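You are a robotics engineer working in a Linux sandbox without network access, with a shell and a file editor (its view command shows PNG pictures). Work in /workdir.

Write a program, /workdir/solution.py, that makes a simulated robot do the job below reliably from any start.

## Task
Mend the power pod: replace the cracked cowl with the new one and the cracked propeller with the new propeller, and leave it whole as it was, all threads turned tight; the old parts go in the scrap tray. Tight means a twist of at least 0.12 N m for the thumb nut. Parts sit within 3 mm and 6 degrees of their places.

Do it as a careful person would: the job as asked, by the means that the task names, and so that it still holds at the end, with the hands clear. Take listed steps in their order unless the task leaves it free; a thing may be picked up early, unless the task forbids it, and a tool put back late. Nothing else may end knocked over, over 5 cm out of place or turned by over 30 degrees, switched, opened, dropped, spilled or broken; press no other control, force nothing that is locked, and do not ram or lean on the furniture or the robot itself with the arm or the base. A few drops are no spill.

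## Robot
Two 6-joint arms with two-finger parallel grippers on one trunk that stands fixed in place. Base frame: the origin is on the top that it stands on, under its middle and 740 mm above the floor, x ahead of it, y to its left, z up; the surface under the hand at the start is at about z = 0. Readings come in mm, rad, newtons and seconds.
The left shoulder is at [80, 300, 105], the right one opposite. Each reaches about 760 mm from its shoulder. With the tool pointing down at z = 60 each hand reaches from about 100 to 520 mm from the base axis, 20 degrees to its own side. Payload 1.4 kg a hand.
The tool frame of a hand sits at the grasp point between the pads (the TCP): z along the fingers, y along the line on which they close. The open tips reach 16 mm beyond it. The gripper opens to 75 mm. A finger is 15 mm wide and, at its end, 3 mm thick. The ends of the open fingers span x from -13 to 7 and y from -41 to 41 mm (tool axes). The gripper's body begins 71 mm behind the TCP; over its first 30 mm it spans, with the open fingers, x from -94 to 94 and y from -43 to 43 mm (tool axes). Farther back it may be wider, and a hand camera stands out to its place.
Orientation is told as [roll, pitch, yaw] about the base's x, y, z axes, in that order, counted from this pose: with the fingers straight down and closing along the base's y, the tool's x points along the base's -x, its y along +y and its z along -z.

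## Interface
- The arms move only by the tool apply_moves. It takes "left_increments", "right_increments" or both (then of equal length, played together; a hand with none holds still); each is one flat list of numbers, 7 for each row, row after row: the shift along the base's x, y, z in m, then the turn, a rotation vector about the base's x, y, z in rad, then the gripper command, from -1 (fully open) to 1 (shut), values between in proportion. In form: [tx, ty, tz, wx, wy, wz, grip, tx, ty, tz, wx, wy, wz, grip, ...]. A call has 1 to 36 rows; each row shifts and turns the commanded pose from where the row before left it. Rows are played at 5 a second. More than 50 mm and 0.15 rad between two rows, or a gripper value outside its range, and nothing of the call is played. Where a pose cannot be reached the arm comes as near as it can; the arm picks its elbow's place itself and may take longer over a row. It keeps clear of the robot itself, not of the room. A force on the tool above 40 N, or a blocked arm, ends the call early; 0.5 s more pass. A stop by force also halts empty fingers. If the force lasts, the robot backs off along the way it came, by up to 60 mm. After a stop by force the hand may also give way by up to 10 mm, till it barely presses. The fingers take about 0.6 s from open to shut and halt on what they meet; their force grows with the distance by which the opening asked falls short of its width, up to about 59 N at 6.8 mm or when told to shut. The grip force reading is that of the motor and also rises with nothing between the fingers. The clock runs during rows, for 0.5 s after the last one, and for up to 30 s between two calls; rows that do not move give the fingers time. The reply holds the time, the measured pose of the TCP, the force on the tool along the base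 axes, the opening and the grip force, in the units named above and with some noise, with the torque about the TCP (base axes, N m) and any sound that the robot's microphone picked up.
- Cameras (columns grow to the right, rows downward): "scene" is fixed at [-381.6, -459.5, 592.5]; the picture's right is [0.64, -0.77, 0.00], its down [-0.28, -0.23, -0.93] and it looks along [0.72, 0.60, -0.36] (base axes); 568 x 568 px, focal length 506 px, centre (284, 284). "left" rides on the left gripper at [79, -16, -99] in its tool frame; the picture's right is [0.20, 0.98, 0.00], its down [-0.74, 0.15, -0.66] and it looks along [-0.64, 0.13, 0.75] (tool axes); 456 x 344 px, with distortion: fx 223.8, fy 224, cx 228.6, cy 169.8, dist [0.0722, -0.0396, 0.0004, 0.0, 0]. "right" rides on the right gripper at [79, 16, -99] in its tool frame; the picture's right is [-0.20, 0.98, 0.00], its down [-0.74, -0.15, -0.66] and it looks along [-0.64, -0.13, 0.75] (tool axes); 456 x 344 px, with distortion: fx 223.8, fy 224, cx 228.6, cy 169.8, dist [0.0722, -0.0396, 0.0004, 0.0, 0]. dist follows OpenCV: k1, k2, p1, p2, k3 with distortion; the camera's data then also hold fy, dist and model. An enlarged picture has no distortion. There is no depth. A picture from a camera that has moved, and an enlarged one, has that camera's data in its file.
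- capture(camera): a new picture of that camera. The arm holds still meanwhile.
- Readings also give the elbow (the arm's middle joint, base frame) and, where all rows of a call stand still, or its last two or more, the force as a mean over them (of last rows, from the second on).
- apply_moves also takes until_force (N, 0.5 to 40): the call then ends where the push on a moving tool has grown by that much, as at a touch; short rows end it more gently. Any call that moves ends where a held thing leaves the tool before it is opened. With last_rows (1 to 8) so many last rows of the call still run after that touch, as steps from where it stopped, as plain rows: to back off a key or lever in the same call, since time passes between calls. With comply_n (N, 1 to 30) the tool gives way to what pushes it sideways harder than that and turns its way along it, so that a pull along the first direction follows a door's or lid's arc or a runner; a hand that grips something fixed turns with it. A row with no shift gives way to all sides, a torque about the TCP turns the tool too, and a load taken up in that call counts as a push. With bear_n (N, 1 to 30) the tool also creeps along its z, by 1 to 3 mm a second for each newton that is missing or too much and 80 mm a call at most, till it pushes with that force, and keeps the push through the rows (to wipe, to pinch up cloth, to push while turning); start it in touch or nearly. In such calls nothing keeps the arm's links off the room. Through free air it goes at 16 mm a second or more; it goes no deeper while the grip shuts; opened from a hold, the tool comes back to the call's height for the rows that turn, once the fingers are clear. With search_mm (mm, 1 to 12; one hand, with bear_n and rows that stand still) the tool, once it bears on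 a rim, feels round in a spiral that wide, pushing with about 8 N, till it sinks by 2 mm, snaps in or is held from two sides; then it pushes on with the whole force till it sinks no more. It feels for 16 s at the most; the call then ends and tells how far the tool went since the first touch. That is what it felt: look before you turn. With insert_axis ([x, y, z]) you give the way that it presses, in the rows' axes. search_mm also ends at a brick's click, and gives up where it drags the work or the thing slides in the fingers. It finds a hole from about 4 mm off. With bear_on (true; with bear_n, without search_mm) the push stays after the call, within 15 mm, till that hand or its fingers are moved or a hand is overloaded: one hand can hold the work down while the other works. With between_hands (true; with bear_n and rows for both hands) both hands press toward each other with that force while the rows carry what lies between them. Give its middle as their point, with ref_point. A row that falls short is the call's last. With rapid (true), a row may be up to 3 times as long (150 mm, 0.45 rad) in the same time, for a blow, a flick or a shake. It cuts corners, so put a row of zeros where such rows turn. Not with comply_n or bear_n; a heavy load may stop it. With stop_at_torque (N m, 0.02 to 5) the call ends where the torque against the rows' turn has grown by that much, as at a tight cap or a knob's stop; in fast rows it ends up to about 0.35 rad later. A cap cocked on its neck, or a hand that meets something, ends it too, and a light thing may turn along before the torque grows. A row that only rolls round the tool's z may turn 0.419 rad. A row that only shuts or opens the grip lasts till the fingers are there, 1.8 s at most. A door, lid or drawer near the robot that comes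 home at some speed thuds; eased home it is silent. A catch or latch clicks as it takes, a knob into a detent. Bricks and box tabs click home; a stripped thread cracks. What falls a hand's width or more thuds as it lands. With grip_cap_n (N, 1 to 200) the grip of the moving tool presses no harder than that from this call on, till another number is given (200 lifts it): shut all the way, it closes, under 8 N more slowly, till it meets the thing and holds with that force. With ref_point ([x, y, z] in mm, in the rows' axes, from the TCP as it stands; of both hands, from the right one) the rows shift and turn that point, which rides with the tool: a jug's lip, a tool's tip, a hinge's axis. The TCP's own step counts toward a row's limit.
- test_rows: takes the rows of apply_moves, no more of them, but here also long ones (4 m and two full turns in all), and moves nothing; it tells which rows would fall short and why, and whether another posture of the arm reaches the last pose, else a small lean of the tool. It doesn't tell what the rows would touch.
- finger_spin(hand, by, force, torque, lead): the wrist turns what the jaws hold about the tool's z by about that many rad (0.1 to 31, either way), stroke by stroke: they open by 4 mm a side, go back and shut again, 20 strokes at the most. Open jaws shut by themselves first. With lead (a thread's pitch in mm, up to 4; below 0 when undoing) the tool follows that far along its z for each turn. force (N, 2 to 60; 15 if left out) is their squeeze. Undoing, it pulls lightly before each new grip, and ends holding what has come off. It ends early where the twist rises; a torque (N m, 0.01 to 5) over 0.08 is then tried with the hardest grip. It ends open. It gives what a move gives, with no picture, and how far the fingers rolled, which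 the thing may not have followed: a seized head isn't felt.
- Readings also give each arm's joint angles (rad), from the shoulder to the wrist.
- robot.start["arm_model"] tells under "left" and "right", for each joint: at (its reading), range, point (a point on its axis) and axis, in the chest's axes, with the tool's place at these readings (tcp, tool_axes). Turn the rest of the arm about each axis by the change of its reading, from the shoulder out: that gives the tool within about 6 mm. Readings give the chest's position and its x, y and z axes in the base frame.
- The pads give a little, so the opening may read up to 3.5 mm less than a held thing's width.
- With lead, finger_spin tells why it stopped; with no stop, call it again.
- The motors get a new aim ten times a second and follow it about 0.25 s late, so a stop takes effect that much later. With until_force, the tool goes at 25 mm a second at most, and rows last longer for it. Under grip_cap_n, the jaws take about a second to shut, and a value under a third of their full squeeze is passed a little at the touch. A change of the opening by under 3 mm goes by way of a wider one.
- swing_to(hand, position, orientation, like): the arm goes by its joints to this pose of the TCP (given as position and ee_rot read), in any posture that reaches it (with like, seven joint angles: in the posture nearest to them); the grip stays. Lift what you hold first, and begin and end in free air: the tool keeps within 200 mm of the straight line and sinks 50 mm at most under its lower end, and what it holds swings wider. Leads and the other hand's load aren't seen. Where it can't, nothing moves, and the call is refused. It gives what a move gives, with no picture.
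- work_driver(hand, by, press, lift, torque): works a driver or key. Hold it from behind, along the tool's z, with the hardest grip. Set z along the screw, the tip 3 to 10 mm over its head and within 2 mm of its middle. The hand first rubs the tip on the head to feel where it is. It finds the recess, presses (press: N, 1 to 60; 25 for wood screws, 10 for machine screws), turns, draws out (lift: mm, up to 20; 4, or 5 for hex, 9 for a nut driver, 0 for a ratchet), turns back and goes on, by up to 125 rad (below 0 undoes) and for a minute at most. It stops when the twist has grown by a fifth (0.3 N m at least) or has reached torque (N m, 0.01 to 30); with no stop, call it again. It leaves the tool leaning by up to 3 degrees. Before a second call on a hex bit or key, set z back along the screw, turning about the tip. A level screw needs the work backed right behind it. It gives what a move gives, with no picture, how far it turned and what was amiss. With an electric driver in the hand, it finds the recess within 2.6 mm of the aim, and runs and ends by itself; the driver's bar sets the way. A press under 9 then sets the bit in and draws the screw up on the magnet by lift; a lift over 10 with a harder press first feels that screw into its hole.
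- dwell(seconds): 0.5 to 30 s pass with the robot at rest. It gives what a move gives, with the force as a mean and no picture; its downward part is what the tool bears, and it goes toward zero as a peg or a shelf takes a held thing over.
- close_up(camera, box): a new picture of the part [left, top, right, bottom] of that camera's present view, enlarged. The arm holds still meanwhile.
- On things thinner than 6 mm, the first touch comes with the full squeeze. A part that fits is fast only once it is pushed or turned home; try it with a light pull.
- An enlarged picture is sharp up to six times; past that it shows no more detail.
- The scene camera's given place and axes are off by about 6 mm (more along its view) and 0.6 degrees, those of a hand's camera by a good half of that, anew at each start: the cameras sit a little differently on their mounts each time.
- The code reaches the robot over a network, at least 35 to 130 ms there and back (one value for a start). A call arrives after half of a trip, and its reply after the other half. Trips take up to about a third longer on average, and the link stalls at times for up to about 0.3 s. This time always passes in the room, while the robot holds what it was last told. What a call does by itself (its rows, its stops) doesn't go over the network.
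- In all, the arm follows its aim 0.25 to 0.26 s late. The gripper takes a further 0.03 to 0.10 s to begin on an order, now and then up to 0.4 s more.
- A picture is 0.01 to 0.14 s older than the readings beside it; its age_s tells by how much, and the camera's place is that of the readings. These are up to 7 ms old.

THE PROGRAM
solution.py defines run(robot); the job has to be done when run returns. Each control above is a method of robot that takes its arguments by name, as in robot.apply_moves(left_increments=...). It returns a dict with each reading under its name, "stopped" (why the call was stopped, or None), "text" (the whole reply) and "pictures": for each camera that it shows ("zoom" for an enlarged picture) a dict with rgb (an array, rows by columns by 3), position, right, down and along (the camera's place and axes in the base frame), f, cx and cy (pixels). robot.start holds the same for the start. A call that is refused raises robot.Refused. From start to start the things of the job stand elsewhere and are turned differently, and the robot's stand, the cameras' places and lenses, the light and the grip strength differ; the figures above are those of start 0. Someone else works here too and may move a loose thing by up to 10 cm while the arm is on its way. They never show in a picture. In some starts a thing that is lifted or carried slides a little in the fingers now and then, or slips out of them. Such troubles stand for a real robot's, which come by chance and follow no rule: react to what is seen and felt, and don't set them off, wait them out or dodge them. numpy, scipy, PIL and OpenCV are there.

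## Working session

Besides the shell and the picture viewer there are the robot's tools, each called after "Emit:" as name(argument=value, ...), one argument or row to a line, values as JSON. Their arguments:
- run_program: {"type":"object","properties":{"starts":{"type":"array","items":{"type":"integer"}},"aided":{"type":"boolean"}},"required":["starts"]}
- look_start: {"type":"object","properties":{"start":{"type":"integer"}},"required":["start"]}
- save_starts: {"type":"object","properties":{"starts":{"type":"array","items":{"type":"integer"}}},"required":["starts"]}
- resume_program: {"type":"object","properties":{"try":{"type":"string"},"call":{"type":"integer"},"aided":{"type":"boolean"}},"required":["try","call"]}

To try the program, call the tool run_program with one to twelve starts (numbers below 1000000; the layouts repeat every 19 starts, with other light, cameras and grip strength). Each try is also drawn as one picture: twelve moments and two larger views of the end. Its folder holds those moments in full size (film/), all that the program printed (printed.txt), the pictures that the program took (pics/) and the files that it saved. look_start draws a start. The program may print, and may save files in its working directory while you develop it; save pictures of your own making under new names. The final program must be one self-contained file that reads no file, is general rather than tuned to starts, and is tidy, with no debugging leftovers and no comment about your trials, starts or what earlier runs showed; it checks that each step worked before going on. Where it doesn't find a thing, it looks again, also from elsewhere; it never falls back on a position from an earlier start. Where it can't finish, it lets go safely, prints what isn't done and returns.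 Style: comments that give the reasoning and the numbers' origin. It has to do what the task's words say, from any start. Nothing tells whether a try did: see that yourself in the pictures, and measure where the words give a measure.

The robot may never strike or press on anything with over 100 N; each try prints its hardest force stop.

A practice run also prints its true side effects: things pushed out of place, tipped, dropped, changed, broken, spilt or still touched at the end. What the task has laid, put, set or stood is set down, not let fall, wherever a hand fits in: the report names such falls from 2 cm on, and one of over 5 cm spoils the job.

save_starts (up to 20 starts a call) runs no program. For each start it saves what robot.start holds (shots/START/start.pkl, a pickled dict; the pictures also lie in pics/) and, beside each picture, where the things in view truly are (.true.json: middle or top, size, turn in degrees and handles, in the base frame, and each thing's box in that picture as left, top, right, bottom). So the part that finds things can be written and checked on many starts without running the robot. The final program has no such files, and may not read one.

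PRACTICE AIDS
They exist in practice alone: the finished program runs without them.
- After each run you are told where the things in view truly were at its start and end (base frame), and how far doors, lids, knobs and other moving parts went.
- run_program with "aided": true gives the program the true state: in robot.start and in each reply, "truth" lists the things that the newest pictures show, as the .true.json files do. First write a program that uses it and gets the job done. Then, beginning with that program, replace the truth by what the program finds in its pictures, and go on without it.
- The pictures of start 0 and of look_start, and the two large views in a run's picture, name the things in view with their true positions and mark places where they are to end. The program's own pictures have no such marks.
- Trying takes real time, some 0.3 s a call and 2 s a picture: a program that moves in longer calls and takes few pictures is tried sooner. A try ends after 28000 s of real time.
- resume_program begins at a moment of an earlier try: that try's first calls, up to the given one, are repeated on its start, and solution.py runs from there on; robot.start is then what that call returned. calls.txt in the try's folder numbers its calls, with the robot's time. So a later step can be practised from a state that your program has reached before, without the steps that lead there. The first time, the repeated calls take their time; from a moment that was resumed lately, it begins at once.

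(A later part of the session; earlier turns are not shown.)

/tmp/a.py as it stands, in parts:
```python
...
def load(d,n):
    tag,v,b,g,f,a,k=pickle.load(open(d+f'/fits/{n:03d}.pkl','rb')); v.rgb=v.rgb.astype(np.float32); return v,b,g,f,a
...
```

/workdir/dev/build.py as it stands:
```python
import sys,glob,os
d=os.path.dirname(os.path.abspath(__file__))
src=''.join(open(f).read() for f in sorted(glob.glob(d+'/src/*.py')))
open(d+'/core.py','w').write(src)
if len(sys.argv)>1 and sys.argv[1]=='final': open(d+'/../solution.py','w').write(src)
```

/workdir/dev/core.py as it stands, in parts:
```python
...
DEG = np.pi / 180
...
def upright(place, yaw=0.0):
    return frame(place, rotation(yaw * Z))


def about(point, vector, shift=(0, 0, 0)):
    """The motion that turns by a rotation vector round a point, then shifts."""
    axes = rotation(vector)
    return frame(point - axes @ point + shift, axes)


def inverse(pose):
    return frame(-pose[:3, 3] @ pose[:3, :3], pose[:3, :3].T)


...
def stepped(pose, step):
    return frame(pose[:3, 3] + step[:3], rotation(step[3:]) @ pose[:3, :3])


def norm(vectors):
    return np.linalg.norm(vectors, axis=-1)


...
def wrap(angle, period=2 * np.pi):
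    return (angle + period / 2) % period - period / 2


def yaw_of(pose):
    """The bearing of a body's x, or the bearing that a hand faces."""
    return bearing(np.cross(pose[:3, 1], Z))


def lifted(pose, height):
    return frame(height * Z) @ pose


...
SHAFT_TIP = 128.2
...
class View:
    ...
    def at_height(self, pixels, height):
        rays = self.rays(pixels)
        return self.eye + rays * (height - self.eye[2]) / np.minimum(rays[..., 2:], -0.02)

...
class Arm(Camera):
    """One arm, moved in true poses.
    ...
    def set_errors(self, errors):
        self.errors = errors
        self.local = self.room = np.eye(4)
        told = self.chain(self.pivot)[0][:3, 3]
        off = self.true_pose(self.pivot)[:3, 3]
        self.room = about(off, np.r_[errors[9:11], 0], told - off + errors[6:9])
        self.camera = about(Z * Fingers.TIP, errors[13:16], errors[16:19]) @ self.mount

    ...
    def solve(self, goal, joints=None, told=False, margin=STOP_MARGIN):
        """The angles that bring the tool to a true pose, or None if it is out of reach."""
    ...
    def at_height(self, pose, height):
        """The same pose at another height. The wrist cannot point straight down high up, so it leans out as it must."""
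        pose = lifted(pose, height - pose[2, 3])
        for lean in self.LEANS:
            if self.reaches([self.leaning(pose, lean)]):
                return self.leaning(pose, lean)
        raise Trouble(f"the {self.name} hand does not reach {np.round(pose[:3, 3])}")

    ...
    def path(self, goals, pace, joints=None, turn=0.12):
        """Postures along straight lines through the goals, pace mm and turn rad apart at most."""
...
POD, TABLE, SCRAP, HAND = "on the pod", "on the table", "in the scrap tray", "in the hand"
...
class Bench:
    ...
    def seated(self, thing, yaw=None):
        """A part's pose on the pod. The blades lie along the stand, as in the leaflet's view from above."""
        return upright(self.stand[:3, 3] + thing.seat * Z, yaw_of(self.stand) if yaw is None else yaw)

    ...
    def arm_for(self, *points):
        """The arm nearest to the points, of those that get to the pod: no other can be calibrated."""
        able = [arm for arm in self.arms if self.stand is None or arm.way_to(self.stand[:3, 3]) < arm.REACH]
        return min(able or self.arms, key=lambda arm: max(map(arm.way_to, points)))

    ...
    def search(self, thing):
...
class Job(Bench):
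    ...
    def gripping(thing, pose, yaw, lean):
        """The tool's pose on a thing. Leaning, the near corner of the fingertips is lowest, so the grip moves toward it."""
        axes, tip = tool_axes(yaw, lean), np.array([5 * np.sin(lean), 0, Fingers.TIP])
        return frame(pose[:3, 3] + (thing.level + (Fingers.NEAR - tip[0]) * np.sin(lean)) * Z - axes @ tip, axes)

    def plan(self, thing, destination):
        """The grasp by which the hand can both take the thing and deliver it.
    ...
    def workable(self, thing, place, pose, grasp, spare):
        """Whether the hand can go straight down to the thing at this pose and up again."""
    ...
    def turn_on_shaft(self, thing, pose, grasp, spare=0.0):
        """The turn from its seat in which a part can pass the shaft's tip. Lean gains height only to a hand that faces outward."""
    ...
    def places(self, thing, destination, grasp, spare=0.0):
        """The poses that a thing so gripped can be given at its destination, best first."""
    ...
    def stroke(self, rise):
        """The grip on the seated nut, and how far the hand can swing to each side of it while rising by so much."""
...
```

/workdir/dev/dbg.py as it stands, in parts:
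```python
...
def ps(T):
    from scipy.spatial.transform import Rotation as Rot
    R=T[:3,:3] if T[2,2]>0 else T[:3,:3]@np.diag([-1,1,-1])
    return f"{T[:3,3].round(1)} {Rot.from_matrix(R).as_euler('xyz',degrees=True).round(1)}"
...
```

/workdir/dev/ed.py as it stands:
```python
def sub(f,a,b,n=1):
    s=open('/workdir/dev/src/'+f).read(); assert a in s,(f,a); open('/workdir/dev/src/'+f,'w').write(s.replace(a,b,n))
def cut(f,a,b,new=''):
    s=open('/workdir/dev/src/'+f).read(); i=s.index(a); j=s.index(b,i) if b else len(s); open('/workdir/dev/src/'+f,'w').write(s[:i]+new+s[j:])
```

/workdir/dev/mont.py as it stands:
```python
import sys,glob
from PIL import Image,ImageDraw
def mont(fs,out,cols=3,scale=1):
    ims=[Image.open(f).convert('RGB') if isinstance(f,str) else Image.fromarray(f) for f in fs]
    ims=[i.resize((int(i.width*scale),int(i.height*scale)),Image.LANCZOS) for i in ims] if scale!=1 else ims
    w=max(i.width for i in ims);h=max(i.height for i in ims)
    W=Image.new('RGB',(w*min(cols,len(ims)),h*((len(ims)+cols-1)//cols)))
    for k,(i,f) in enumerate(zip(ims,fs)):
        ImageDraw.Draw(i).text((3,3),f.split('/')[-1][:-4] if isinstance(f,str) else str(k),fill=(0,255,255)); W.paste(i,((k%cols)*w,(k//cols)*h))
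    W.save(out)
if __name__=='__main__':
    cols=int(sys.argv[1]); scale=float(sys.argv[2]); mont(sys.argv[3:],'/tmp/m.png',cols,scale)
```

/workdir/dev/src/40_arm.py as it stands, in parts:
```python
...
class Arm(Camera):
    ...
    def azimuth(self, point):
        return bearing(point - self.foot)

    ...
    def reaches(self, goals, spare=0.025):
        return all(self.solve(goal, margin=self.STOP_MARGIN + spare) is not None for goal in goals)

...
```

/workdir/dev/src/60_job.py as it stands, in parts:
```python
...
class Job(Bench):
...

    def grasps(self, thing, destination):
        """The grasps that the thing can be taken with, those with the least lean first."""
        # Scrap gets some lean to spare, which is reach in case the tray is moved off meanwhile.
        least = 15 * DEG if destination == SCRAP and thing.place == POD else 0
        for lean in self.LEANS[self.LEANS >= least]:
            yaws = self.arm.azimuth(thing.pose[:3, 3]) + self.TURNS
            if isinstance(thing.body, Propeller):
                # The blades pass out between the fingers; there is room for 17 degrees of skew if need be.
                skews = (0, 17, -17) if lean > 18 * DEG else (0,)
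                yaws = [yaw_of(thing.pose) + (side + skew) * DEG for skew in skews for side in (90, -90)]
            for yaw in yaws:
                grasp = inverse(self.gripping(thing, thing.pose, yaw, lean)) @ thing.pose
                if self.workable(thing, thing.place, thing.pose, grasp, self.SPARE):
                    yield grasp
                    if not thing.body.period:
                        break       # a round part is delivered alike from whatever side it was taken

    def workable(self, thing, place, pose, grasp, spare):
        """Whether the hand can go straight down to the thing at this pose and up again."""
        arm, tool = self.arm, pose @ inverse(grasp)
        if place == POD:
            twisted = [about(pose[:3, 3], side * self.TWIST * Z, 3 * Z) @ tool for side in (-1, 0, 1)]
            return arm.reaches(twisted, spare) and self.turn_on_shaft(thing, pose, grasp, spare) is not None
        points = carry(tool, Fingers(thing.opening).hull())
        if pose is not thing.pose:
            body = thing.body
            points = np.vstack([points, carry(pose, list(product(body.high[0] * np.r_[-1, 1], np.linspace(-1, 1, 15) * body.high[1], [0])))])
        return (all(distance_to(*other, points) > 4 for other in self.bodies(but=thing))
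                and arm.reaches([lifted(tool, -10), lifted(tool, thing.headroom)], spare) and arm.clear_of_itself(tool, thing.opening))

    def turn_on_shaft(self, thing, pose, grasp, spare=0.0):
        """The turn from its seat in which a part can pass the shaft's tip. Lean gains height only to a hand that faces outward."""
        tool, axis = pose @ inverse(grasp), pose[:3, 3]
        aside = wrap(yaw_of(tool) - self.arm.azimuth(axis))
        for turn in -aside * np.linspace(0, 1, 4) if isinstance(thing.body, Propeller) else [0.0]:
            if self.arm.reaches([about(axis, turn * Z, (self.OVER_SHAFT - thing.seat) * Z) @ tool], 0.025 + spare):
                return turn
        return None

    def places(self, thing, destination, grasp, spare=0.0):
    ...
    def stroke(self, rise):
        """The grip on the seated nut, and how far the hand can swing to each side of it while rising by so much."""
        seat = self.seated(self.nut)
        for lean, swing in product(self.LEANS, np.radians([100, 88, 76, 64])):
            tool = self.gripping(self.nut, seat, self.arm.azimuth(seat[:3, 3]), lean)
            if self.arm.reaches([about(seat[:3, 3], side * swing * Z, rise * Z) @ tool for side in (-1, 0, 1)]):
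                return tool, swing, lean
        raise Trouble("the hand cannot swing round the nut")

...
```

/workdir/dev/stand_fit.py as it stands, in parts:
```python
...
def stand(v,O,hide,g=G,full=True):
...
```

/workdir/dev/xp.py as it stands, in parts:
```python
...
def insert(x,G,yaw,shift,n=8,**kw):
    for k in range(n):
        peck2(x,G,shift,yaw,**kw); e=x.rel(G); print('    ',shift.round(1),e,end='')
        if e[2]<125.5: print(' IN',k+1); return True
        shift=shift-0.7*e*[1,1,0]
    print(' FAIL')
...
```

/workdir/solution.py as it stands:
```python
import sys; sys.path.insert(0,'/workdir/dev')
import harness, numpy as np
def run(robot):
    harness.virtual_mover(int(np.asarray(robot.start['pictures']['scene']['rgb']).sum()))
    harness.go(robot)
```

```bash
cd /workdir; for s in 0 11 17; do echo == $s; grep -n "VIRTUAL\|STEP\|PLAN\|TROUBLE" runs/038_start$s/log.txt | cut -c1-170 | awk '/STEP 6/{p=1} p' | head -32; done
```

```text
== 0
227:[182 321s] STEP 6 new cowl on the pod real 460
228:[182 321s] PLAN new cowl on the pod [385.8 449.8  34.3] [  0.  -16.   24.7]
236:[187 329s] PLAN new cowl on the pod [370.5 542.2  34.3] [ -0. -16.  38.]
256:[204 360s] VIRTUAL true backplate [256.2  28.7] believed [257.  29.]
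257:[204 360s] STEP 7 backplate on the pod real 509
258:[208 360s] PLAN backplate on the pod [255.7  30.7  20.4] [ -0. -12. -54.]
282:[229 397s] VIRTUAL true new propeller [254.6 390.1] believed [267.6 474. ]
284:[229 397s] STEP 8 new propeller on the pod real 553
285:[253 397s] PLAN new propeller on the pod [254.6 390.1  32.8] [  0.   0. 118.]
293:[259 412s] TROUBLE the new propeller cannot be put on as it is held
308:[271 428s] PLAN new propeller on the pod [257.5  62.1  19. ] [  0.    0.  -30.2]
317:[278 442s] TROUBLE the new propeller cannot be put on as it is held
332:[288 456s] PLAN new propeller on the pod [261.8  61.3  18.1] [   0.     0.  -110.2]
341:[295 470s] TROUBLE the new propeller cannot be put on as it is held
356:[305 482s] PLAN new propeller on the pod [259.   60.8  18.5] [   0.    0. -110.]
365:[312 496s] TROUBLE the new propeller cannot be put on as it is held
380:[322 510s] PLAN new propeller on the pod [259.5  61.1  19.1] [  0.    0.  -30.2]
389:[329 524s] TROUBLE the new propeller cannot be put on as it is held
390:[329 524s] TROUBLE the new propeller could not be got on the pod
== 11
233:[183 313s] STEP 6 new cowl on the pod real 461
235:[184 317s] PLAN new cowl on the pod [480.  233.8  34. ] [ 0. -8. -9.]
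243:[189 324s] PLAN new cowl on the pod [418.8 182.4  34. ] [  0.   -8.  -18.2]
263:[206 354s] VIRTUAL true backplate [243.7 194.9] believed [241.9 195.1]
264:[206 354s] STEP 7 backplate on the pod real 518
265:[209 354s] PLAN backplate on the pod [240.6 195.8  16.9] [  0.  -8. -30.]
286:[227 383s] VIRTUAL true new propeller [174.  184.7] believed [161.4 277.2]
287:[227 383s] STEP 8 new propeller on the pod real 552
288:[269 383s] TROUBLE the left hand has no way to get the new propeller on the pod
289:[269 383s] PLAN new propeller on the pod None
292:[312 387s] TROUBLE the left hand has no way to get the new propeller on the pod
293:[312 387s] PLAN new propeller on the pod None
296:[355 391s] TROUBLE the left hand has no way to get the new propeller on the pod
297:[355 391s] PLAN new propeller on the pod None
300:[398 394s] TROUBLE the left hand has no way to get the new propeller on the pod
301:[398 394s] PLAN new propeller on the pod None
304:[441 398s] TROUBLE the left hand has no way to get the new propeller on the pod
305:[441 398s] PLAN new propeller on the pod None
306:[441 398s] TROUBLE the new propeller could not be got on the pod
== 17
224:[185 325s] STEP 6 new cowl on the pod real 457
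226:[374 329s] TROUBLE the left hand has no way to get the new cowl on the pod
227:[374 329s] PLAN new cowl on the pod None
230:[563 362s] TROUBLE the left hand has no way to get the new cowl on the pod
231:[563 362s] PLAN new cowl on the pod None
234:[752 395s] TROUBLE the left hand has no way to get the new cowl on the pod
235:[752 395s] PLAN new cowl on the pod None
238:[941 427s] TROUBLE the left hand has no way to get the new cowl on the pod
239:[941 427s] PLAN new cowl on the pod None
242:[1130 460s] TROUBLE the left hand has no way to get the new cowl on the pod
243:[1130 460s] PLAN new cowl on the pod None
244:[1130 460s] TROUBLE the new cowl could not be got on the pod
```

```bash
cd /workdir; sed -n 282,318p runs/038_start0/log.txt | cut -c1-220; echo; sed -n 1,30p runs/038_start17/log.txt | grep -v " mv " | cut -c1-200; sed -n 215,228p runs/038_start17/log.txt | cut -c1-200; tail -5 runs/038_start17/calls.txt | cut -c1-300; grep -n "VIRTUAL" runs/038_start17/log.txt
```

```text
[229 397s] VIRTUAL true new propeller [254.6 390.1] believed [267.6 474. ]
[229 397s]    (skipped)
[229 397s] STEP 8 new propeller on the pod real 553
[253 397s] PLAN new propeller on the pod [254.6 390.1  32.8] [  0.   0. 118.]
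[254 405s]     mv fetch/approach/travel 26 [256.1 391.   64.7] [ -0.1   0.3 117.8] F [-0.8  0.5  1.5] Tz -0.03 gap 26.6 0.1  
[255 405s]   fit 42 ex left new propeller 0.87/170 [252.8 392.2  15.4] [ 0.1  0.1 26.6] d [-1.8  2.1  0.4]
[255 405s]    -> [252.8 392.2  15.4] [ 0.   0.  26.6] TRUE [254.0, 390.0] z[15.0, 24.0] yaw -63.0 tilt 0
[256 408s]     mv fetch/move/push 5 [253.8 389.9  40.3] [ -0.2  -0.2 117. ] F [-0.1  0.8  1.4] Tz 0.01 gap 26.6 0.1  
[257 409s]     mv settle/move/push 3 [252.2 391.8  33.7] [  0.1  -0.2 116.8] F [ 0.  -1.2  0.7] Tz 0.02 gap 26.6 0.1  
[258 410s]     mv fetch/grip 1 [251.9 391.6  32.7] [  0.1  -0.2 116.8] F [0.1 0.1 1.1] Tz -0.01 gap 16.8 59.5  
[259 412s]     mv fetch/lift/push 7 [250.3 391.4  58.5] [  0.4  -0.1 116.8] F [ 0.3 -0.5 -0.7] Tz 0.04 gap 16.8 58.6  
[259 412s] TROUBLE the new propeller cannot be put on as it is held
[259 412s] RECOVER
[260 413s]     mv recover/grip 1 [250.3 391.4  58.5] [  0.4  -0.1 116.8] F [ 0.2 -1.  -1. ] Tz 0.0 gap 16.8 59.2  
[261 420s]     mv recover/set_down/travel 30 [258.3  64.1 137.7] [ -1.8  -5.  -30.1] F [-0.4  0.4  1. ] Tz 0.01 gap 16.8 58.7  
[262 420s]   fit 43 hold 0.81/96 [259.5  62.6 119.4] [   4.8   -1.9 -120.1] d [ 0.1 -0.2 -1. ]
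[262 420s]    grasp [-0.4  0.5 19. ] [ 0.3 -0.  89.9] room [259.5  62.6 119.4] [   4.8   -1.9 -120.1] TRUE [260.0, 66.0] z[111.0, 136.0] yaw 150.0 tilt 5
[263 420s]    shares [ 1. 99.]
[263 420s]   free True [259.4  62.5] on the table
[264 422s]     mv set_down/move/push 9 [258.8  61.6  30.2] [ -0.1  -0.4 -30.2] F [-0.9  1.2  0.2] Tz 0.0 gap 16.8 59.0  
[265 424s]     mv set_down/touch_down/push 5 [259.   61.3  19.2] [ -0.1  -0.4 -30.2] F [ 0.6 -0.9  4.5] Tz -0.02 gap 16.8 58.9  
[266 425s]     mv set_down/release/push 2 [259.3  61.   18.9] [ -0.1  -0.4 -30.2] F [-1.2  0.7  1.2] Tz 0.04 gap 16.8 59.6  
[267 426s]     mv set_down/release/grip 1 [259.7  60.7  18.9] [ -0.1  -0.5 -30.2] F [-0.5  0.   0.6] Tz 0.0 gap 26.6 0.1  
[268 428s]     mv release/move/push 6 [259.4  61.2  42.4] [  0.   -0.1 -30.2] F [-0.4  0.1 -1.5] Tz 0.03 gap 26.6 0.0  
[269 428s]   fit 44 ex left new propeller 0.85/165 [257.5  62.1   1.2] [-0.5  0.1 59.8] d [-2.6  1.   1.3]
[269 428s]    -> [257.5  62.1   1.2] [   0.     0.  -120.2] TRUE [259.0, 67.0] z[0.0, 9.0] yaw 150.0 tilt 0
[271 428s] PLAN new propeller on the pod [257.5  62.1  19. ] [  0.    0.  -30.2]
[272 433s]     mv fetch/approach/travel 15 [258.3  61.8  54.8] [  0.   -0.2 -30.3] F [ 0.2 -0.7  1.3] Tz -0.01 gap 26.6 0.0  
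[273 433s]   fit 45 ex left new propeller 0.84/163 [258.1  61.5   1.6] [   0.4   -0.2 -120.2] d [ 0.7 -0.7  0.4]
[273 433s]    -> [258.1  61.5   1.6] [   0.     0.  -120.2] TRUE [259.0, 67.0] z[0.0, 9.0] yaw 150.0 tilt 0
[274 436s]     mv fetch/move/push 5 [259.5  60.5  24.7] [ -0.2  -0.5 -30.2] F [ 0.4 -1.   0.8] Tz 0.01 gap 26.6 0.0  
[275 438s]     mv fetch/touch_down/push 4 [259.   60.4  17.2] [ -0.2  -0.4 -30.2] F [ 1.2 -1.   4.4] Tz 0.01 gap 26.6 0.0  
[276 439s]     mv fetch/push 3 [258.8  60.6  18. ] [ -0.2  -0.4 -30.3] F [ 0.9 -0.1  1.3] Tz 0.01 gap 26.6 0.0  
[277 440s]     mv fetch/grip 1 [258.7  60.8  17.3] [ -0.2  -0.3 -30.3] F [-1.2  0.1  1.2] Tz -0.02 gap 16.6 59.4  
[278 442s]     mv fetch/lift/push 7 [259.4  60.5  40.8] [ -0.1   0.2 -30.2] F [-0.4 -0.4 -1.2] Tz 0.0 gap 16.6 59.0  
[278 442s] TROUBLE the new propeller cannot be put on as it is held
[278 442s] RECOVER

[1 0s]   likely scene pod [array([287.,  28.])]
[2 0s]   fit 0 ex scene pod 0.80/307 [322.1  46.6  -4.5] [   0.7    0.2 -179.8] d [35.3 18.9 -4.5]
[2 0s]    -> [316.5  43.5   0. ] [   0.     0.  -179.8] 
[4 9s]   fit 1 mount 0.89/71 [256.9 135.2 213.3] [  0.  -13.  -44.9] d [-2.1  6.8  2.6]
[5 9s]   fit 2 cal 0.75/276 [317.7  38.2   6.7] [  2.5   0.3 179.4] d [-2.3 -1.4  6.4]
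[7 12s]   fit 3 cal 0.71/248 [319.9  50.8  -0.7] [  0.2  -0.3 179.4] d [-1.9  0.7 -0.7]
[9 14s]   fit 4 cal 0.69/240 [323.3  56.6   0.7] [   0.1   -0.1 -178.9] d [ 0.5 -0.6  0.7]
[11 17s]   fit 5 cal 0.85/308 [322.1  59.1  -0.2] [   0.1   -0.1 -179.3] d [-1.6  0.9 -0.2]
[13 22s]   fit 6 cal 0.78/283 [322.6  56.7   1.7] [  -0.1   -0.1 -179.4] d [-1.1 -1.4  1.7]
[15 25s]   fit 7 cal 0.72/259 [322.5  56.2   0.1] [  -0.     0.  -179.5] d [0.7 0.1 0.1]
[15 25s] CAL left [ 0.  -0.6 -0.8  3.3  2.2  1.1] [-0.   0.   0.3] [322.   55.7   0. ] [   0.     0.  -179.7]
[16 25s]   fit 8 ex scene pod 0.83/205 [319.6  45.1  -2.5] [   0.8    0.2 -179.8] d [ -2.4 -10.6  -2.5]
[16 25s]    -> [316.5  43.3   0. ] [   0.     0.  -179.8] 
[17 25s]   likely scene new cowl [array([144., 103.])]
[18 25s]   fit 9 ex scene new cowl 0.71/103 [141.2 107.8  -3.4] [ -0.2  -0.7 -41.4] d [-2.5  4.8 -3.4]
[18 25s]    -> [138.2 105.4   0. ] [  0.    0.  -41.4] TRUE [134.0, 106.0] z[0.0, 51.0] yaw 39.0 tilt 0
[19 25s]   likely scene new propeller [array([294., 281.])]
[20 25s]   fit 10 ex scene new propeller 0.80/124 [309.7 308.3   7.5] [ -0.2  -0.1 -15.3] d [15.8 27.  -7.5]
[20 25s]    -> [301.4 300.9  15. ] [  0.    0.  -15.3] TRUE [299.0, 303.0] z[15.0, 24.0] yaw -106.0 tilt 0
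[21 25s]   likely scene scrap tray [array([ 387., -174.])]
[22 25s]    shares [73.  0.]
[22 25s]   fit 11 ex scene scrap tray 0.68/76 [ 409.3 -189.4   -7.6] [  0.3   0.4 103.3] d [ 22.4 -15.4  -7.6]
[22 25s]    -> [ 399.8 -191.2   -0. ] [  0.    0.  103.3] TRUE [390.0, -194.0] z[0.0, 30.0] yaw -77.0 tilt 0
[22 25s] STEP 0 cone on the table real 85
[179 316s]   free True [ 386.1 -176.2] in the scrap tray
[180 319s]     mv set_down/move/push 9 [ 377.5 -180.    52.3] [  0.3 -20.9  20.9] F [-0.3 -0.4  0.8] Tz -0.02 gap 55.7 55.6  
[181 321s]     mv set_down/touch_down/push 5 [ 379.  -179.5   37.5] [  0.3 -20.9  20.9] F [-0.6 -0.3  0.4] Tz 0.01 gap 55.6 55.8  
[182 322s]     mv set_down/release/push 2 [ 378.4 -179.8   37.2] [  0.4 -21.   20.9] F [ 0.9  0.2 -0.3] Tz -0.06 gap 55.6 56.0  
[183 323s]     mv set_down/release/grip 1 [ 378.3 -179.7   36.3] [  0.1 -21.   21. ] F [ 1.2  0.2 -0.2] Tz 0.01 gap 67.8 0.1  
[184 325s]     mv release/move/push 7 [ 378.4 -180.3   78.8] [  0.2 -21.3  20.9] F [ 0.2 -0.6 -1.2] Tz -0.02 gap 67.8 0.1  
[185 325s]   fit 39 ex right cracked cowl 0.93/133 [ 383.1 -178.2    3.5] [  0.5   0.3 147.8] d [-2.5 -1.1 -0.2]
[185 325s]    -> [ 383.1 -178.2    3.5] [  0.    0.  147.8] TRUE [378.0, -179.0] z[4.0, 55.0] yaw -120.0 tilt 0
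[185 325s] VIRTUAL true new cowl [138.2 105.4] believed [ 47.4 137.8]
[185 325s] STEP 6 new cowl on the pod real 457
[186 329s]     mv use/withdraw/travel 16 [ 252.1 -388.8  198.4] [  0.1 -12.9 -24.8] F [ 1.2  0.3 -0.2] Tz -0.05 gap 74.8 0.2  
[374 329s] TROUBLE the left hand has no way to get the new cowl on the pod
[374 329s] PLAN new cowl on the pod None
[374 329s] RECOVER
1128 492.3 s test_rows
1129 492.4 s test_rows
1130 492.6 s test_rows
1131 493.4 s apply_moves
1132 494.9 s apply_moves
31:[22 25s] VIRTUAL nominal cone [254.8 378.6   0. ]
95:[84 161s] VIRTUAL nominal thumb nut [245.  306.4   0. ]
110:[95 175s] VIRTUAL nominal washer [245.  306.4   0. ]
177:[149 259s] VIRTUAL nominal backplate [183.2 -38.4   0. ]
223:[185 325s] VIRTUAL true new cowl [138.2 105.4] believed [ 47.4 137.8]
```

```bash
cd /workdir/dev; cat > /tmp/t.py <<'E'
import sys,pickle,glob,re; sys.path.insert(0,'/workdir/dev')
import harness,core
from core import *
from dbg import ps
for run in ('038_start0','037_start0'):
    job=pickle.load(open(f'/workdir/runs/{run}/state{8 if run<"038_start1" and run>"038" else 7}.pkl','rb')); arm=job.arm; th=job.new_propeller
    print(np.degrees(arm.errors[:6]),arm.errors[6:9],job.cluttered,ps(th.pose),arm.name, ps(arm.local))
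    Arm.clear_of_itself=lambda *a:True
    for lean in job.LEANS:
        for side in (90,-90):
            g=inverse(job.gripping(th,th.pose,yaw_of(th.pose)+side*DEG,lean))@th.pose
            seat=job.seated(th)
            print(round(np.degrees(lean)),side,job.workable(th,TABLE,th.pose,g,job.SPARE),[job.workable(th,POD,upright(seat[:3,3],yaw_of(seat)+k*np.pi),g,sp) for sp in (0,job.SPARE) for k in (0,1)])
E
python3 /tmp/t.py; grep -h "PLAN new propeller" ../runs/03[0-6]_start0/log.txt
```

```text
[-0.  -0.3 -0.3 -8.1 -0.4  3.5] [ 0.   0.  -1.4] [] [254.6 390.1  15. ] [ 0.  0. 28.] left [-1.2 -0.4  1.3] [-0.1  0.1 -0. ]
0 90 True [False, False, False, False]
0 -90 True [False, False, False, False]
4 90 True [False, False, False, False]
4 -90 True [False, False, False, False]
8 90 True [False, False, False, False]
8 -90 True [False, False, False, False]
12 90 False [False, False, False, False]
12 -90 True [False, False, False, False]
16 90 False [False, False, False, False]
16 -90 True [False, False, False, False]
20 90 False [False, False, False, False]
20 -90 True [False, False, False, False]
25 90 False [False, False, False, False]
25 -90 True [False, False, False, False]
30 90 False [False, False, False, False]
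30 -90 True [False, False, False, False]
35 90 False [False, False, False, False]
35 -90 True [False, False, False, False]
[-0.  -0.3 -0.  -8.4 -0.1  4.1] [ 0.   0.  -1.3] [] [255.2 391.8  15. ] [ 0.   0.  27.4] left [-0.2  0.1  2.3] [-0.1  0.2  0.1]
0 90 True [False, False, False, False]
0 -90 True [False, False, False, False]
4 90 True [False, False, False, False]
4 -90 True [False, False, False, False]
8 90 True [False, False, False, False]
8 -90 True [False, False, False, False]
12 90 False [False, False, False, False]
12 -90 True [False, False, False, False]
16 90 False [False, False, False, False]
16 -90 True [False, False, False, False]
20 90 False [False, False, False, False]
20 -90 True [False, False, False, False]
25 90 False [False, False, False, False]
25 -90 True [False, False, False, False]
30 90 False [False, False, False, False]
30 -90 True [False, False, False, False]
35 90 False [False, False, False, False]
35 -90 True [False, False, False, False]
[232 383s] PLAN new propeller on the pod [253.7 393.   33.7] [  0.  -12.  -63.9]
```

```bash
cd /workdir/dev; ls ../runs | grep "start0$"; grep -l "PLAN new propeller" ../runs/03[0-6]_start0/log.txt; cat > /tmp/t.py <<'E'
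import sys,pickle,glob,re; sys.path.insert(0,'/workdir/dev')
import harness,core
from core import *
from dbg import ps
np.set_printoptions(precision=3)
job=pickle.load(open(f'/workdir/runs/038_start0/state8.pkl','rb')); arm=job.arm; th=job.new_propeller
print(arm.limits.T, ps(job.stand))
def slack(g):
    j=arm.solve(g,margin=-1)
    if j is None: return None
    m=np.minimum(j-arm.limits[:,0],arm.limits[:,1]-j); return int(m.argmin()),round(float(m.min()),3)
for lean in np.radians([0,4,8,12,16,25]):
    g=inverse(job.gripping(th,th.pose,yaw_of(th.pose)-90*DEG,lean))@th.pose
    seat=job.seated(th)
    for k in (0,1):
        pose=upright(seat[:3,3],yaw_of(seat)+k*np.pi); tool=pose@inverse(g)
        print(round(np.degrees(lean)),k,ps(tool),[slack(about(pose[:3,3],s*job.TWIST*Z,3*Z)@tool) for s in (-1,0,1)],job.turn_on_shaft(th,pose,g,0.03))
E
python3 /tmp/t.py
```

```text
006_start0
028_start0
029_start0
031_start0
037_start0
038_start0
../runs/031_start0/log.txt
[[-2.583 -1.536  0.035 -1.536  0.035 -2.059]
 [ 3.019  2.059  3.054  1.536  3.107  2.059]] [366.1 304.2   0. ] [ 0.   0.  -0.1]
0 0 [366.1 304.2 116.8] [  0.    0.  -90.1] [(3, 0.073), (3, 0.063), (3, 0.052)] None
0 1 [366.1 304.2 116.8] [ 0.   0.  89.9] [(3, 0.052), (3, 0.063), (3, 0.073)] None
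4 0 [366.1 304.9 117.2] [  0.   -4.  -90.1] [(3, 0.051), (3, 0.059), (3, 0.067)] None
4 1 [366.1 303.5 117.2] [ 0.  -4.  89.9] [(3, 0.067), (3, 0.059), (3, 0.051)] None
8 0 [366.1 305.7 117.5] [  0.   -8.  -90.1] [(3, 0.026), (3, 0.053), (3, 0.08)] None
8 1 [366.1 302.8 117.5] [ 0.  -8.  89.9] [(3, 0.08), (3, 0.053), (3, 0.026)] None
12 0 [366.1 306.4 117.7] [  0.  -12.  -90.1] [(3, -0.002), (3, 0.045), (3, 0.091)] 1.0574210120759877
12 1 [366.1 302.1 117.7] [  0.  -12.   89.9] [(3, 0.091), (3, 0.045), (3, -0.001)] -1.0369740903172073
16 0 [366.1 307.1 117.8] [  0.  -16.  -90.1] [(3, -0.032), (3, 0.033), (3, 0.099)] 1.0574210120759877
16 1 [366.1 301.3 117.8] [ -0.  -16.   89.9] [(3, 0.1), (3, 0.034), (3, -0.032)] -1.0369740903172073
25 0 [366.1 308.8 117.8] [  0.  -25.  -90.1] [(3, -0.112), (3, -0.004), (3, 0.109)] 0.5287105060379939
25 1 [366.1 299.7 117.8] [  0.  -25.   89.9] [(3, 0.11), (3, -0.003), (3, -0.111)] -0.5184870451586037
```

```bash
cd /workdir/dev; grep -h "CAL " ../runs/03[1-8]_*/log.txt | sed 's/.*CAL //' | sort -u | python3 -c "
import sys,re,numpy as np
E=[]
for l in sys.stdin:
    g=re.findall(r'\[(.*?)\]',l); E.append(np.array((g[0]+' '+g[1]).split(),float))
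E=np.array(E); np.set_printoptions(precision=1,suppress=True); print(len(E)); print(E.mean(0),E.std(0),E.min(0),E.max(0),sep='\n'); print(np.sort(E[:,3]))
"; cat moved2.py
```

```text
83
[ 0.  -0.2 -0.7  1.2  0.5  0.4 -0.2 -0.2  0.6]
[0.4 0.4 0.5 3.2 1.2 2.6 2.6 1.4 1.4]
[ -1.3  -0.8  -2.   -8.4  -2.1  -4.6 -15.5  -8.1  -2.3]
[1.3 0.9 0.8 6.9 2.7 7.  5.6 3.  3.9]
[-8.4 -8.2 -8.1 -8.  -4.4 -4.2 -4.1 -4.  -3.8 -3.6 -2.4 -1.8 -1.7 -1.6
 -0.4 -0.1  0.  -0.   0.1  0.2  0.3  0.4  0.5  0.5  0.5  0.6  0.7  0.8
  1.   1.   1.1  1.1  1.2  1.3  1.3  1.4  1.4  1.4  1.5  1.6  1.7  1.7
  1.8  1.8  1.9  1.9  1.9  2.   2.   2.1  2.2  2.2  2.3  2.5  2.5  2.6
  2.9  3.   3.2  3.3  3.4  3.4  3.6  3.6  3.7  3.7  3.7  3.8  3.8  3.8
  3.9  4.1  4.1  4.2  4.2  4.4  4.4  4.6  4.8  5.6  5.7  5.8  6.9]
import sys,pickle,glob,re; sys.path.insert(0,'/workdir/dev')
import harness,core
from core import *
from multiprocessing import Pool
harness.log=lambda *a:None; Job.rest=None
Arm.clear_of_itself=lambda s,g,o:norm(g[:2,3]-s.foot[:2])>120 and norm(g[:2,3])>100
def case(run):
    rng=np.random.default_rng(sum(map(ord,run))); out=[]; spots=[]
    job=pickle.load(open(f'{run}/state0.pkl','rb')); late=pickle.load(open(f'{run}/state6.pkl','rb')); job.arms=late.arms; job.tray.pose=late.tray.pose
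    for a in job.arms: a.held=None
    for th,dest in job.steps:
        if dest==POD:
            p0=th.pose.copy(); n=0
            while n<10:
                th.pose=frame(rng.uniform(65,100)*heading(rng.uniform(0,7)))@p0
                if th is job.new_propeller: th.pose=th.pose@upright((0,0,0),rng.uniform(-.5,.5))
                fp=footprint(th.body,th.pose,0)*(1,1,0); P=th.pose[:3,3]
                room=min(distance_to(*o,fp) for o in job.bodies(but=th))
                if room<8 or job.in_tray(P) or norm(P[:2])<100 or min(norm(fp[:,:2]-a.foot[:2]).min() for a in job.arms)<90: continue
                n+=1; job.arm=job.arm_for(P,job.stand[:3,3])
                try:
                    g=job.plan(th,dest); r='ok' if next(job.places(th,dest,g,job.SPARE),None) is not None else 'via table'
                except Trouble: r='NONE'
                out.append((r,run.split('/')[-1],str(th),job.arm.name,bool(job.arm.sightings),p0[:2,3].round().tolist(),P[:2].round().tolist(),round(room)))
            th.pose=p0
        ends=[th.pose,{POD:job.stand,SCRAP:job.tray.pose,TABLE:th.pose}[dest]]; job.arm=job.arm_for(*(p[:3,3] for p in ends))
        g=job.plan(th,dest); pose=next(job.places(th,dest,g))
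        if th is job.new_propeller: job.rest=upright(th.pose[:3,3]*(1,1,0),yaw_of(th.pose))
        th.pose,th.place=pose,dest
        if dest==TABLE: spots.append(tuple(pose[:2,3].round().astype(int).tolist()))
    return out,(run.split('/')[-1],job.stand[:2,3].round().tolist(),spots)
if __name__=='__main__':
    runs={}
    for r in sorted(glob.glob('/workdir/runs/03[1-6]_start*/state6.pkl')): runs[int(re.search(r'start(\d+)',r).group(1))%19]=r[:-11]
    R=Pool(2).map(case,list(runs.values()))
    for _,s in R: print(*s)
    R=sum((r for r,_ in R),[])
    from collections import Counter
    print(len(runs),Counter(r[0] for r in R))
    for r in R:
        if r[0]!='ok': print(*r)
```

```bash
cd /workdir/dev; cat > plans.py <<'E'
import sys,pickle,glob,re; sys.path.insert(0,'/workdir/dev')
import harness,core
from core import *
from multiprocessing import Pool
from collections import Counter,defaultdict
harness.log=lambda *a:None
Arm.clear_of_itself=lambda s,g,o:norm(g[:2,3]-s.foot[:2])>120 and norm(g[:2,3])>100
def case(a):
    run,e3=a; rng=np.random.default_rng(sum(map(ord,run))+e3+20); out=[]
    job=pickle.load(open(f'{run}/state0.pkl','rb')); late=pickle.load(open(f'{run}/state6.pkl','rb')); job.arms=late.arms; job.tray.pose=late.tray.pose; job.rest=None
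    for a in job.arms:
        a.held=None; e=a.errors.copy(); e[3]=e3*DEG; e[4]=rng.normal()*1.5*DEG; e[5]=rng.normal()*3*DEG; e[1:3]=rng.normal(size=2)*.6*DEG; e[6:9]=rng.normal(size=3)*2.5; a.set_errors(e)
    for th,dest in job.steps:
        ends=[th.pose,{POD:job.stand,SCRAP:job.tray.pose,TABLE:th.pose}[dest]]; job.arm=arm=job.arm_for(*(p[:3,3] for p in ends))
        res='ok'; lean=-1
        try:
            if th is job.nut: job.stroke(8 if dest==TABLE else 3)
            g=inverse(job.stroke(8)[0])@th.pose if (th,dest)==(job.nut,TABLE) else job.plan(th,dest)
            lean=round(np.degrees(np.arccos(-g[2,2])))
            if isinstance(th.body,Propeller): lean=(lean,round(abs(abs(np.degrees(wrap(yaw_of(inverse(g)))))-90)))
            pose=next(job.places(th,dest,g),None)
            if pose is None: res='via table'
            else:
                for k in range(6):
                    g2=stepped(g,np.r_[rng.normal(size=3)*[1,0,1.3],rng.normal(size=3)*np.array([.3,.3 if th.body.period else .8,1.5])*DEG])
                    p=next(job.places(th,dest,g2),None)
                    if p is None: res='marginal'; break
                    if dest==POD and th is not job.cone:
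                        t=upright(p[:3,3],yaw_of(p)+job.turn_on_shaft(th,p,g2)); tip=lifted(t,SHAFT_TIP-th.seat)
                        if any(arm.solve(about(p[:3,3],s*job.TWIST*Z,-3*Z)@tip@inverse(g2),margin=0.02) is None for s in(-1,1)): res='twist'
                        if any(arm.solve(lifted(q,4)@inverse(g2),margin=0.02) is None for q in(t,p)): res='down'
                    if dest==POD:
                        try: arm.at_height(p@inverse(g2),arm.CRUISE)
                        except Trouble: res='cruise'
        except Trouble as t: res='NONE'; pose=None
        out.append((res,run.split('/')[-1],'A' if job.stand[1,3]>200 else 'B',e3,str(th),dest,lean))
        if pose is None: pose=job.seated(th) if dest==POD else upright((200,600,0))
        if th is job.new_propeller: job.rest=upright(th.pose[:3,3]*(1,1,0),yaw_of(th.pose))
        th.pose,th.place=pose,dest
    return out
if __name__=='__main__':
    runs={}
    for r in sorted(glob.glob('/workdir/runs/03[1-6]_start*/state6.pkl')): runs[int(re.search(r'start(\d+)',r).group(1))%19]=r[:-11]
    R=sum(Pool(2).map(case,list(product(runs.values(),(-11,-9,-7,-5,-2,2,8)))),[])
    print(Counter(r[0] for r in R))
    for k,v in sorted(Counter((r[2:6],r[0]) for r in R if r[0]!='ok').items()): print(k,v)
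    D=defaultdict(Counter)
    for r in R:
        if 'propeller' in r[4]: D[r[4],r[2],r[3]][r[6]]+=1
    for k in sorted(D): print(k,dict(D[k]))
E
time python3 plans.py
```

```text
Counter({'ok': 1543, 'NONE': 21, 'via table': 17, 'marginal': 12, 'twist': 3})
(('A', -11, 'backplate', 'on the pod'), 'marginal') 1
(('A', -11, 'cracked propeller', 'in the scrap tray'), 'NONE') 11
(('A', -11, 'new propeller', 'on the pod'), 'via table') 11
(('A', -11, 'thumb nut', 'on the pod'), 'NONE') 1
(('A', -11, 'washer', 'on the pod'), 'NONE') 1
(('A', -9, 'cracked propeller', 'in the scrap tray'), 'NONE') 6
(('A', -9, 'new propeller', 'on the pod'), 'marginal') 1
(('A', -9, 'new propeller', 'on the pod'), 'via table') 6
(('A', -9, 'thumb nut', 'on the pod'), 'NONE') 1
(('A', -9, 'washer', 'on the pod'), 'marginal') 1
(('A', -7, 'backplate', 'on the pod'), 'marginal') 2
(('A', -7, 'new cowl', 'on the pod'), 'marginal') 1
(('A', -7, 'new propeller', 'on the pod'), 'twist') 3
(('A', -5, 'thumb nut', 'on the pod'), 'marginal') 1
(('A', -2, 'new cowl', 'on the pod'), 'marginal') 1
(('B', -11, 'cone', 'on the pod'), 'marginal') 1
(('B', -11, 'thumb nut', 'on the table'), 'NONE') 1
(('B', -9, 'backplate', 'on the pod'), 'marginal') 1
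(('B', -9, 'new cowl', 'on the pod'), 'marginal') 1
(('B', -5, 'thumb nut', 'on the pod'), 'marginal') 1
('cracked propeller', 'A', -11) {-1: 11, (20, 17): 2}
('cracked propeller', 'A', -9) {(20, 17): 7, -1: 6}
('cracked propeller', 'A', -7) {(20, 17): 13}
('cracked propeller', 'A', -5) {(20, 17): 8, (16, 0): 5}
('cracked propeller', 'A', -2) {(16, 0): 12, (20, 17): 1}
('cracked propeller', 'A', 2) {(16, 0): 13}
('cracked propeller', 'A', 8) {(16, 0): 13}
('cracked propeller', 'B', -11) {(25, 17): 4, (25, 0): 2}
('cracked propeller', 'B', -9) {(25, 0): 4, (20, 0): 2}
('cracked propeller', 'B', -7) {(20, 0): 6}
('cracked propeller', 'B', -5) {(20, 0): 6}
('cracked propeller', 'B', -2) {(16, 0): 5, (20, 0): 1}
('cracked propeller', 'B', 2) {(16, 0): 6}
('cracked propeller', 'B', 8) {(16, 0): 6}
('new propeller', 'A', -11) {(0, 0): 8, (16, 0): 1, (4, 0): 2, (20, 17): 2}
('new propeller', 'A', -9) {(20, 17): 7, (16, 0): 1, (4, 0): 1, (0, 0): 4}
('new propeller', 'A', -7) {(8, 0): 8, (20, 17): 5}
('new propeller', 'A', -5) {(8, 0): 13}
('new propeller', 'A', -2) {(4, 0): 6, (0, 0): 3, (8, 0): 4}
('new propeller', 'A', 2) {(0, 0): 13}
('new propeller', 'A', 8) {(0, 0): 13}
('new propeller', 'B', -11) {(16, 0): 5, (20, 0): 1}
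('new propeller', 'B', -9) {(12, 0): 2, (16, 0): 4}
('new propeller', 'B', -7) {(12, 0): 5, (16, 0): 1}
('new propeller', 'B', -5) {(12, 0): 5, (8, 0): 1}
('new propeller', 'B', -2) {(8, 0): 6}
('new propeller', 'B', 2) {(4, 0): 5, (8, 0): 1}
('new propeller', 'B', 8) {(0, 0): 6}
real	3m43.699s
user	7m16.874s
sys	0m1.082s
```

```bash
cd /workdir/dev; cat > /tmp/e.py <<'E'
import sys; sys.path.insert(0,'/workdir/dev')
from ed import sub,cut
f='60_job.py'
cut(f,"    def grasps(self, thing, destination):","    def workable(",'''    def grasps(self, thing, destination):
        """The grasps that the thing can be taken with, the straightest first."""
        # Scrap gets some lean to spare, which is reach in case the tray is moved off meanwhile.
        leans = self.LEANS[self.LEANS >= (15 * DEG if destination == SCRAP and thing.place == POD else 0)]
        # Blades pass out between the fingers, with room for 17 degrees of skew if need be.
        bladed = isinstance(thing.body, Propeller)
        skews = np.radians([0, 17, -17] if bladed else [0])
        for lean, skew in sorted(product(leans, skews), key=lambda angles: max(np.abs(angles))):
            across = yaw_of(thing.pose) + skew + np.radians([90, -90])
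            for yaw in across if bladed else self.arm.azimuth(thing.pose[:3, 3]) + self.TURNS:
                grasp = inverse(self.gripping(thing, thing.pose, yaw, lean)) @ thing.pose
                if self.workable(thing, thing.place, thing.pose, grasp, self.SPARE):
                    yield grasp
                    if not thing.body.period:
                        break       # a round part is delivered alike from whatever side it was taken

''')
sub(f,'''            twisted = [about(pose[:3, 3], side * self.TWIST * Z, 3 * Z) @ tool for side in (-1, 0, 1)]
            return arm.reaches(twisted, spare) and self.turn_on_shaft(thing, pose, grasp, spare) is not None
''','''            twist = 0 if thing.body.period else self.TWIST
            return (arm.reaches(self.twisted(tool, twist, 3), spare)
                    and self.turn_on_shaft(thing, pose, grasp, spare) is not None)
''')
sub(f,'''            if self.arm.reaches([about(axis, turn * Z, (self.OVER_SHAFT - thing.seat) * Z) @ tool], 0.025 + spare):
                return turn
        return None
''','''            over = about(axis, turn * Z, (self.OVER_SHAFT - thing.seat) * Z) @ tool
            if self.arm.reaches([over], 0.025 + spare) and self.arm.reaches(self.twisted(over, self.TWIST, -6), spare):
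                return turn
        return None

    def twisted(self, tool, angle, rise):
        """The tool's pose, raised, and then turned round the shaft to either side."""
        return [about(self.stand[:3, 3], side * angle * Z, rise * Z) @ tool for side in (-1, 0, 1)]
''')
sub(f,"if self.arm.reaches([about(seat[:3, 3], side * swing * Z, rise * Z) @ tool for side in (-1, 0, 1)]):","if self.arm.reaches(self.twisted(tool, swing, rise)):")
E
python3 /tmp/e.py && python3 build.py && sed -i 's/(-11,-9,-7,-5,-2,2,8)/eval(sys.argv[1])/' plans.py && time python3 plans.py "(-11,-9,-7,-4,3)"
```

```text
Counter({'ok': 1125, 'marginal': 14, 'NONE': 1})
(('A', -11, 'new cowl', 'on the pod'), 'marginal') 1
(('A', -9, 'washer', 'on the pod'), 'marginal') 1
(('A', -7, 'backplate', 'on the pod'), 'marginal') 2
(('A', -7, 'new cowl', 'on the pod'), 'marginal') 1
(('A', -4, 'new cowl', 'on the pod'), 'marginal') 3
(('B', -11, 'cone', 'on the pod'), 'marginal') 1
(('B', -11, 'thumb nut', 'on the table'), 'NONE') 1
(('B', -9, 'backplate', 'on the pod'), 'marginal') 1
(('B', -9, 'new cowl', 'on the pod'), 'marginal') 1
(('B', -4, 'backplate', 'on the pod'), 'marginal') 1
(('B', -4, 'thumb nut', 'on the pod'), 'marginal') 1
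(('B', -4, 'washer', 'on the pod'), 'marginal') 1
('cracked propeller', 'A', -11) {(16, 17): 11, (20, 17): 2}
('cracked propeller', 'A', -9) {(16, 0): 4, (20, 17): 1, (16, 17): 8}
('cracked propeller', 'A', -7) {(16, 0): 11, (16, 17): 2}
('cracked propeller', 'A', -4) {(16, 0): 13}
('cracked propeller', 'A', 3) {(16, 0): 13}
('cracked propeller', 'B', -11) {(25, 0): 6}
('cracked propeller', 'B', -9) {(25, 0): 4, (20, 0): 2}
('cracked propeller', 'B', -7) {(20, 0): 6}
('cracked propeller', 'B', -4) {(16, 0): 3, (20, 0): 3}
('cracked propeller', 'B', 3) {(16, 0): 6}
('new propeller', 'A', -11) {(12, 17): 8, (16, 17): 3, (20, 17): 2}
('new propeller', 'A', -9) {(12, 0): 4, (25, 17): 1, (12, 17): 8}
('new propeller', 'A', -7) {(8, 0): 8, (12, 0): 5}
('new propeller', 'A', -4) {(8, 0): 12, (12, 0): 1}
('new propeller', 'A', 3) {(0, 0): 13}
('new propeller', 'B', -11) {(16, 0): 6}
('new propeller', 'B', -9) {(12, 0): 2, (16, 0): 4}
('new propeller', 'B', -7) {(12, 0): 5, (16, 0): 1}
('new propeller', 'B', -4) {(8, 0): 3, (12, 0): 3}
('new propeller', 'B', 3) {(4, 0): 6}
real	2m51.619s
user	5m38.975s
sys	0m0.767s
```

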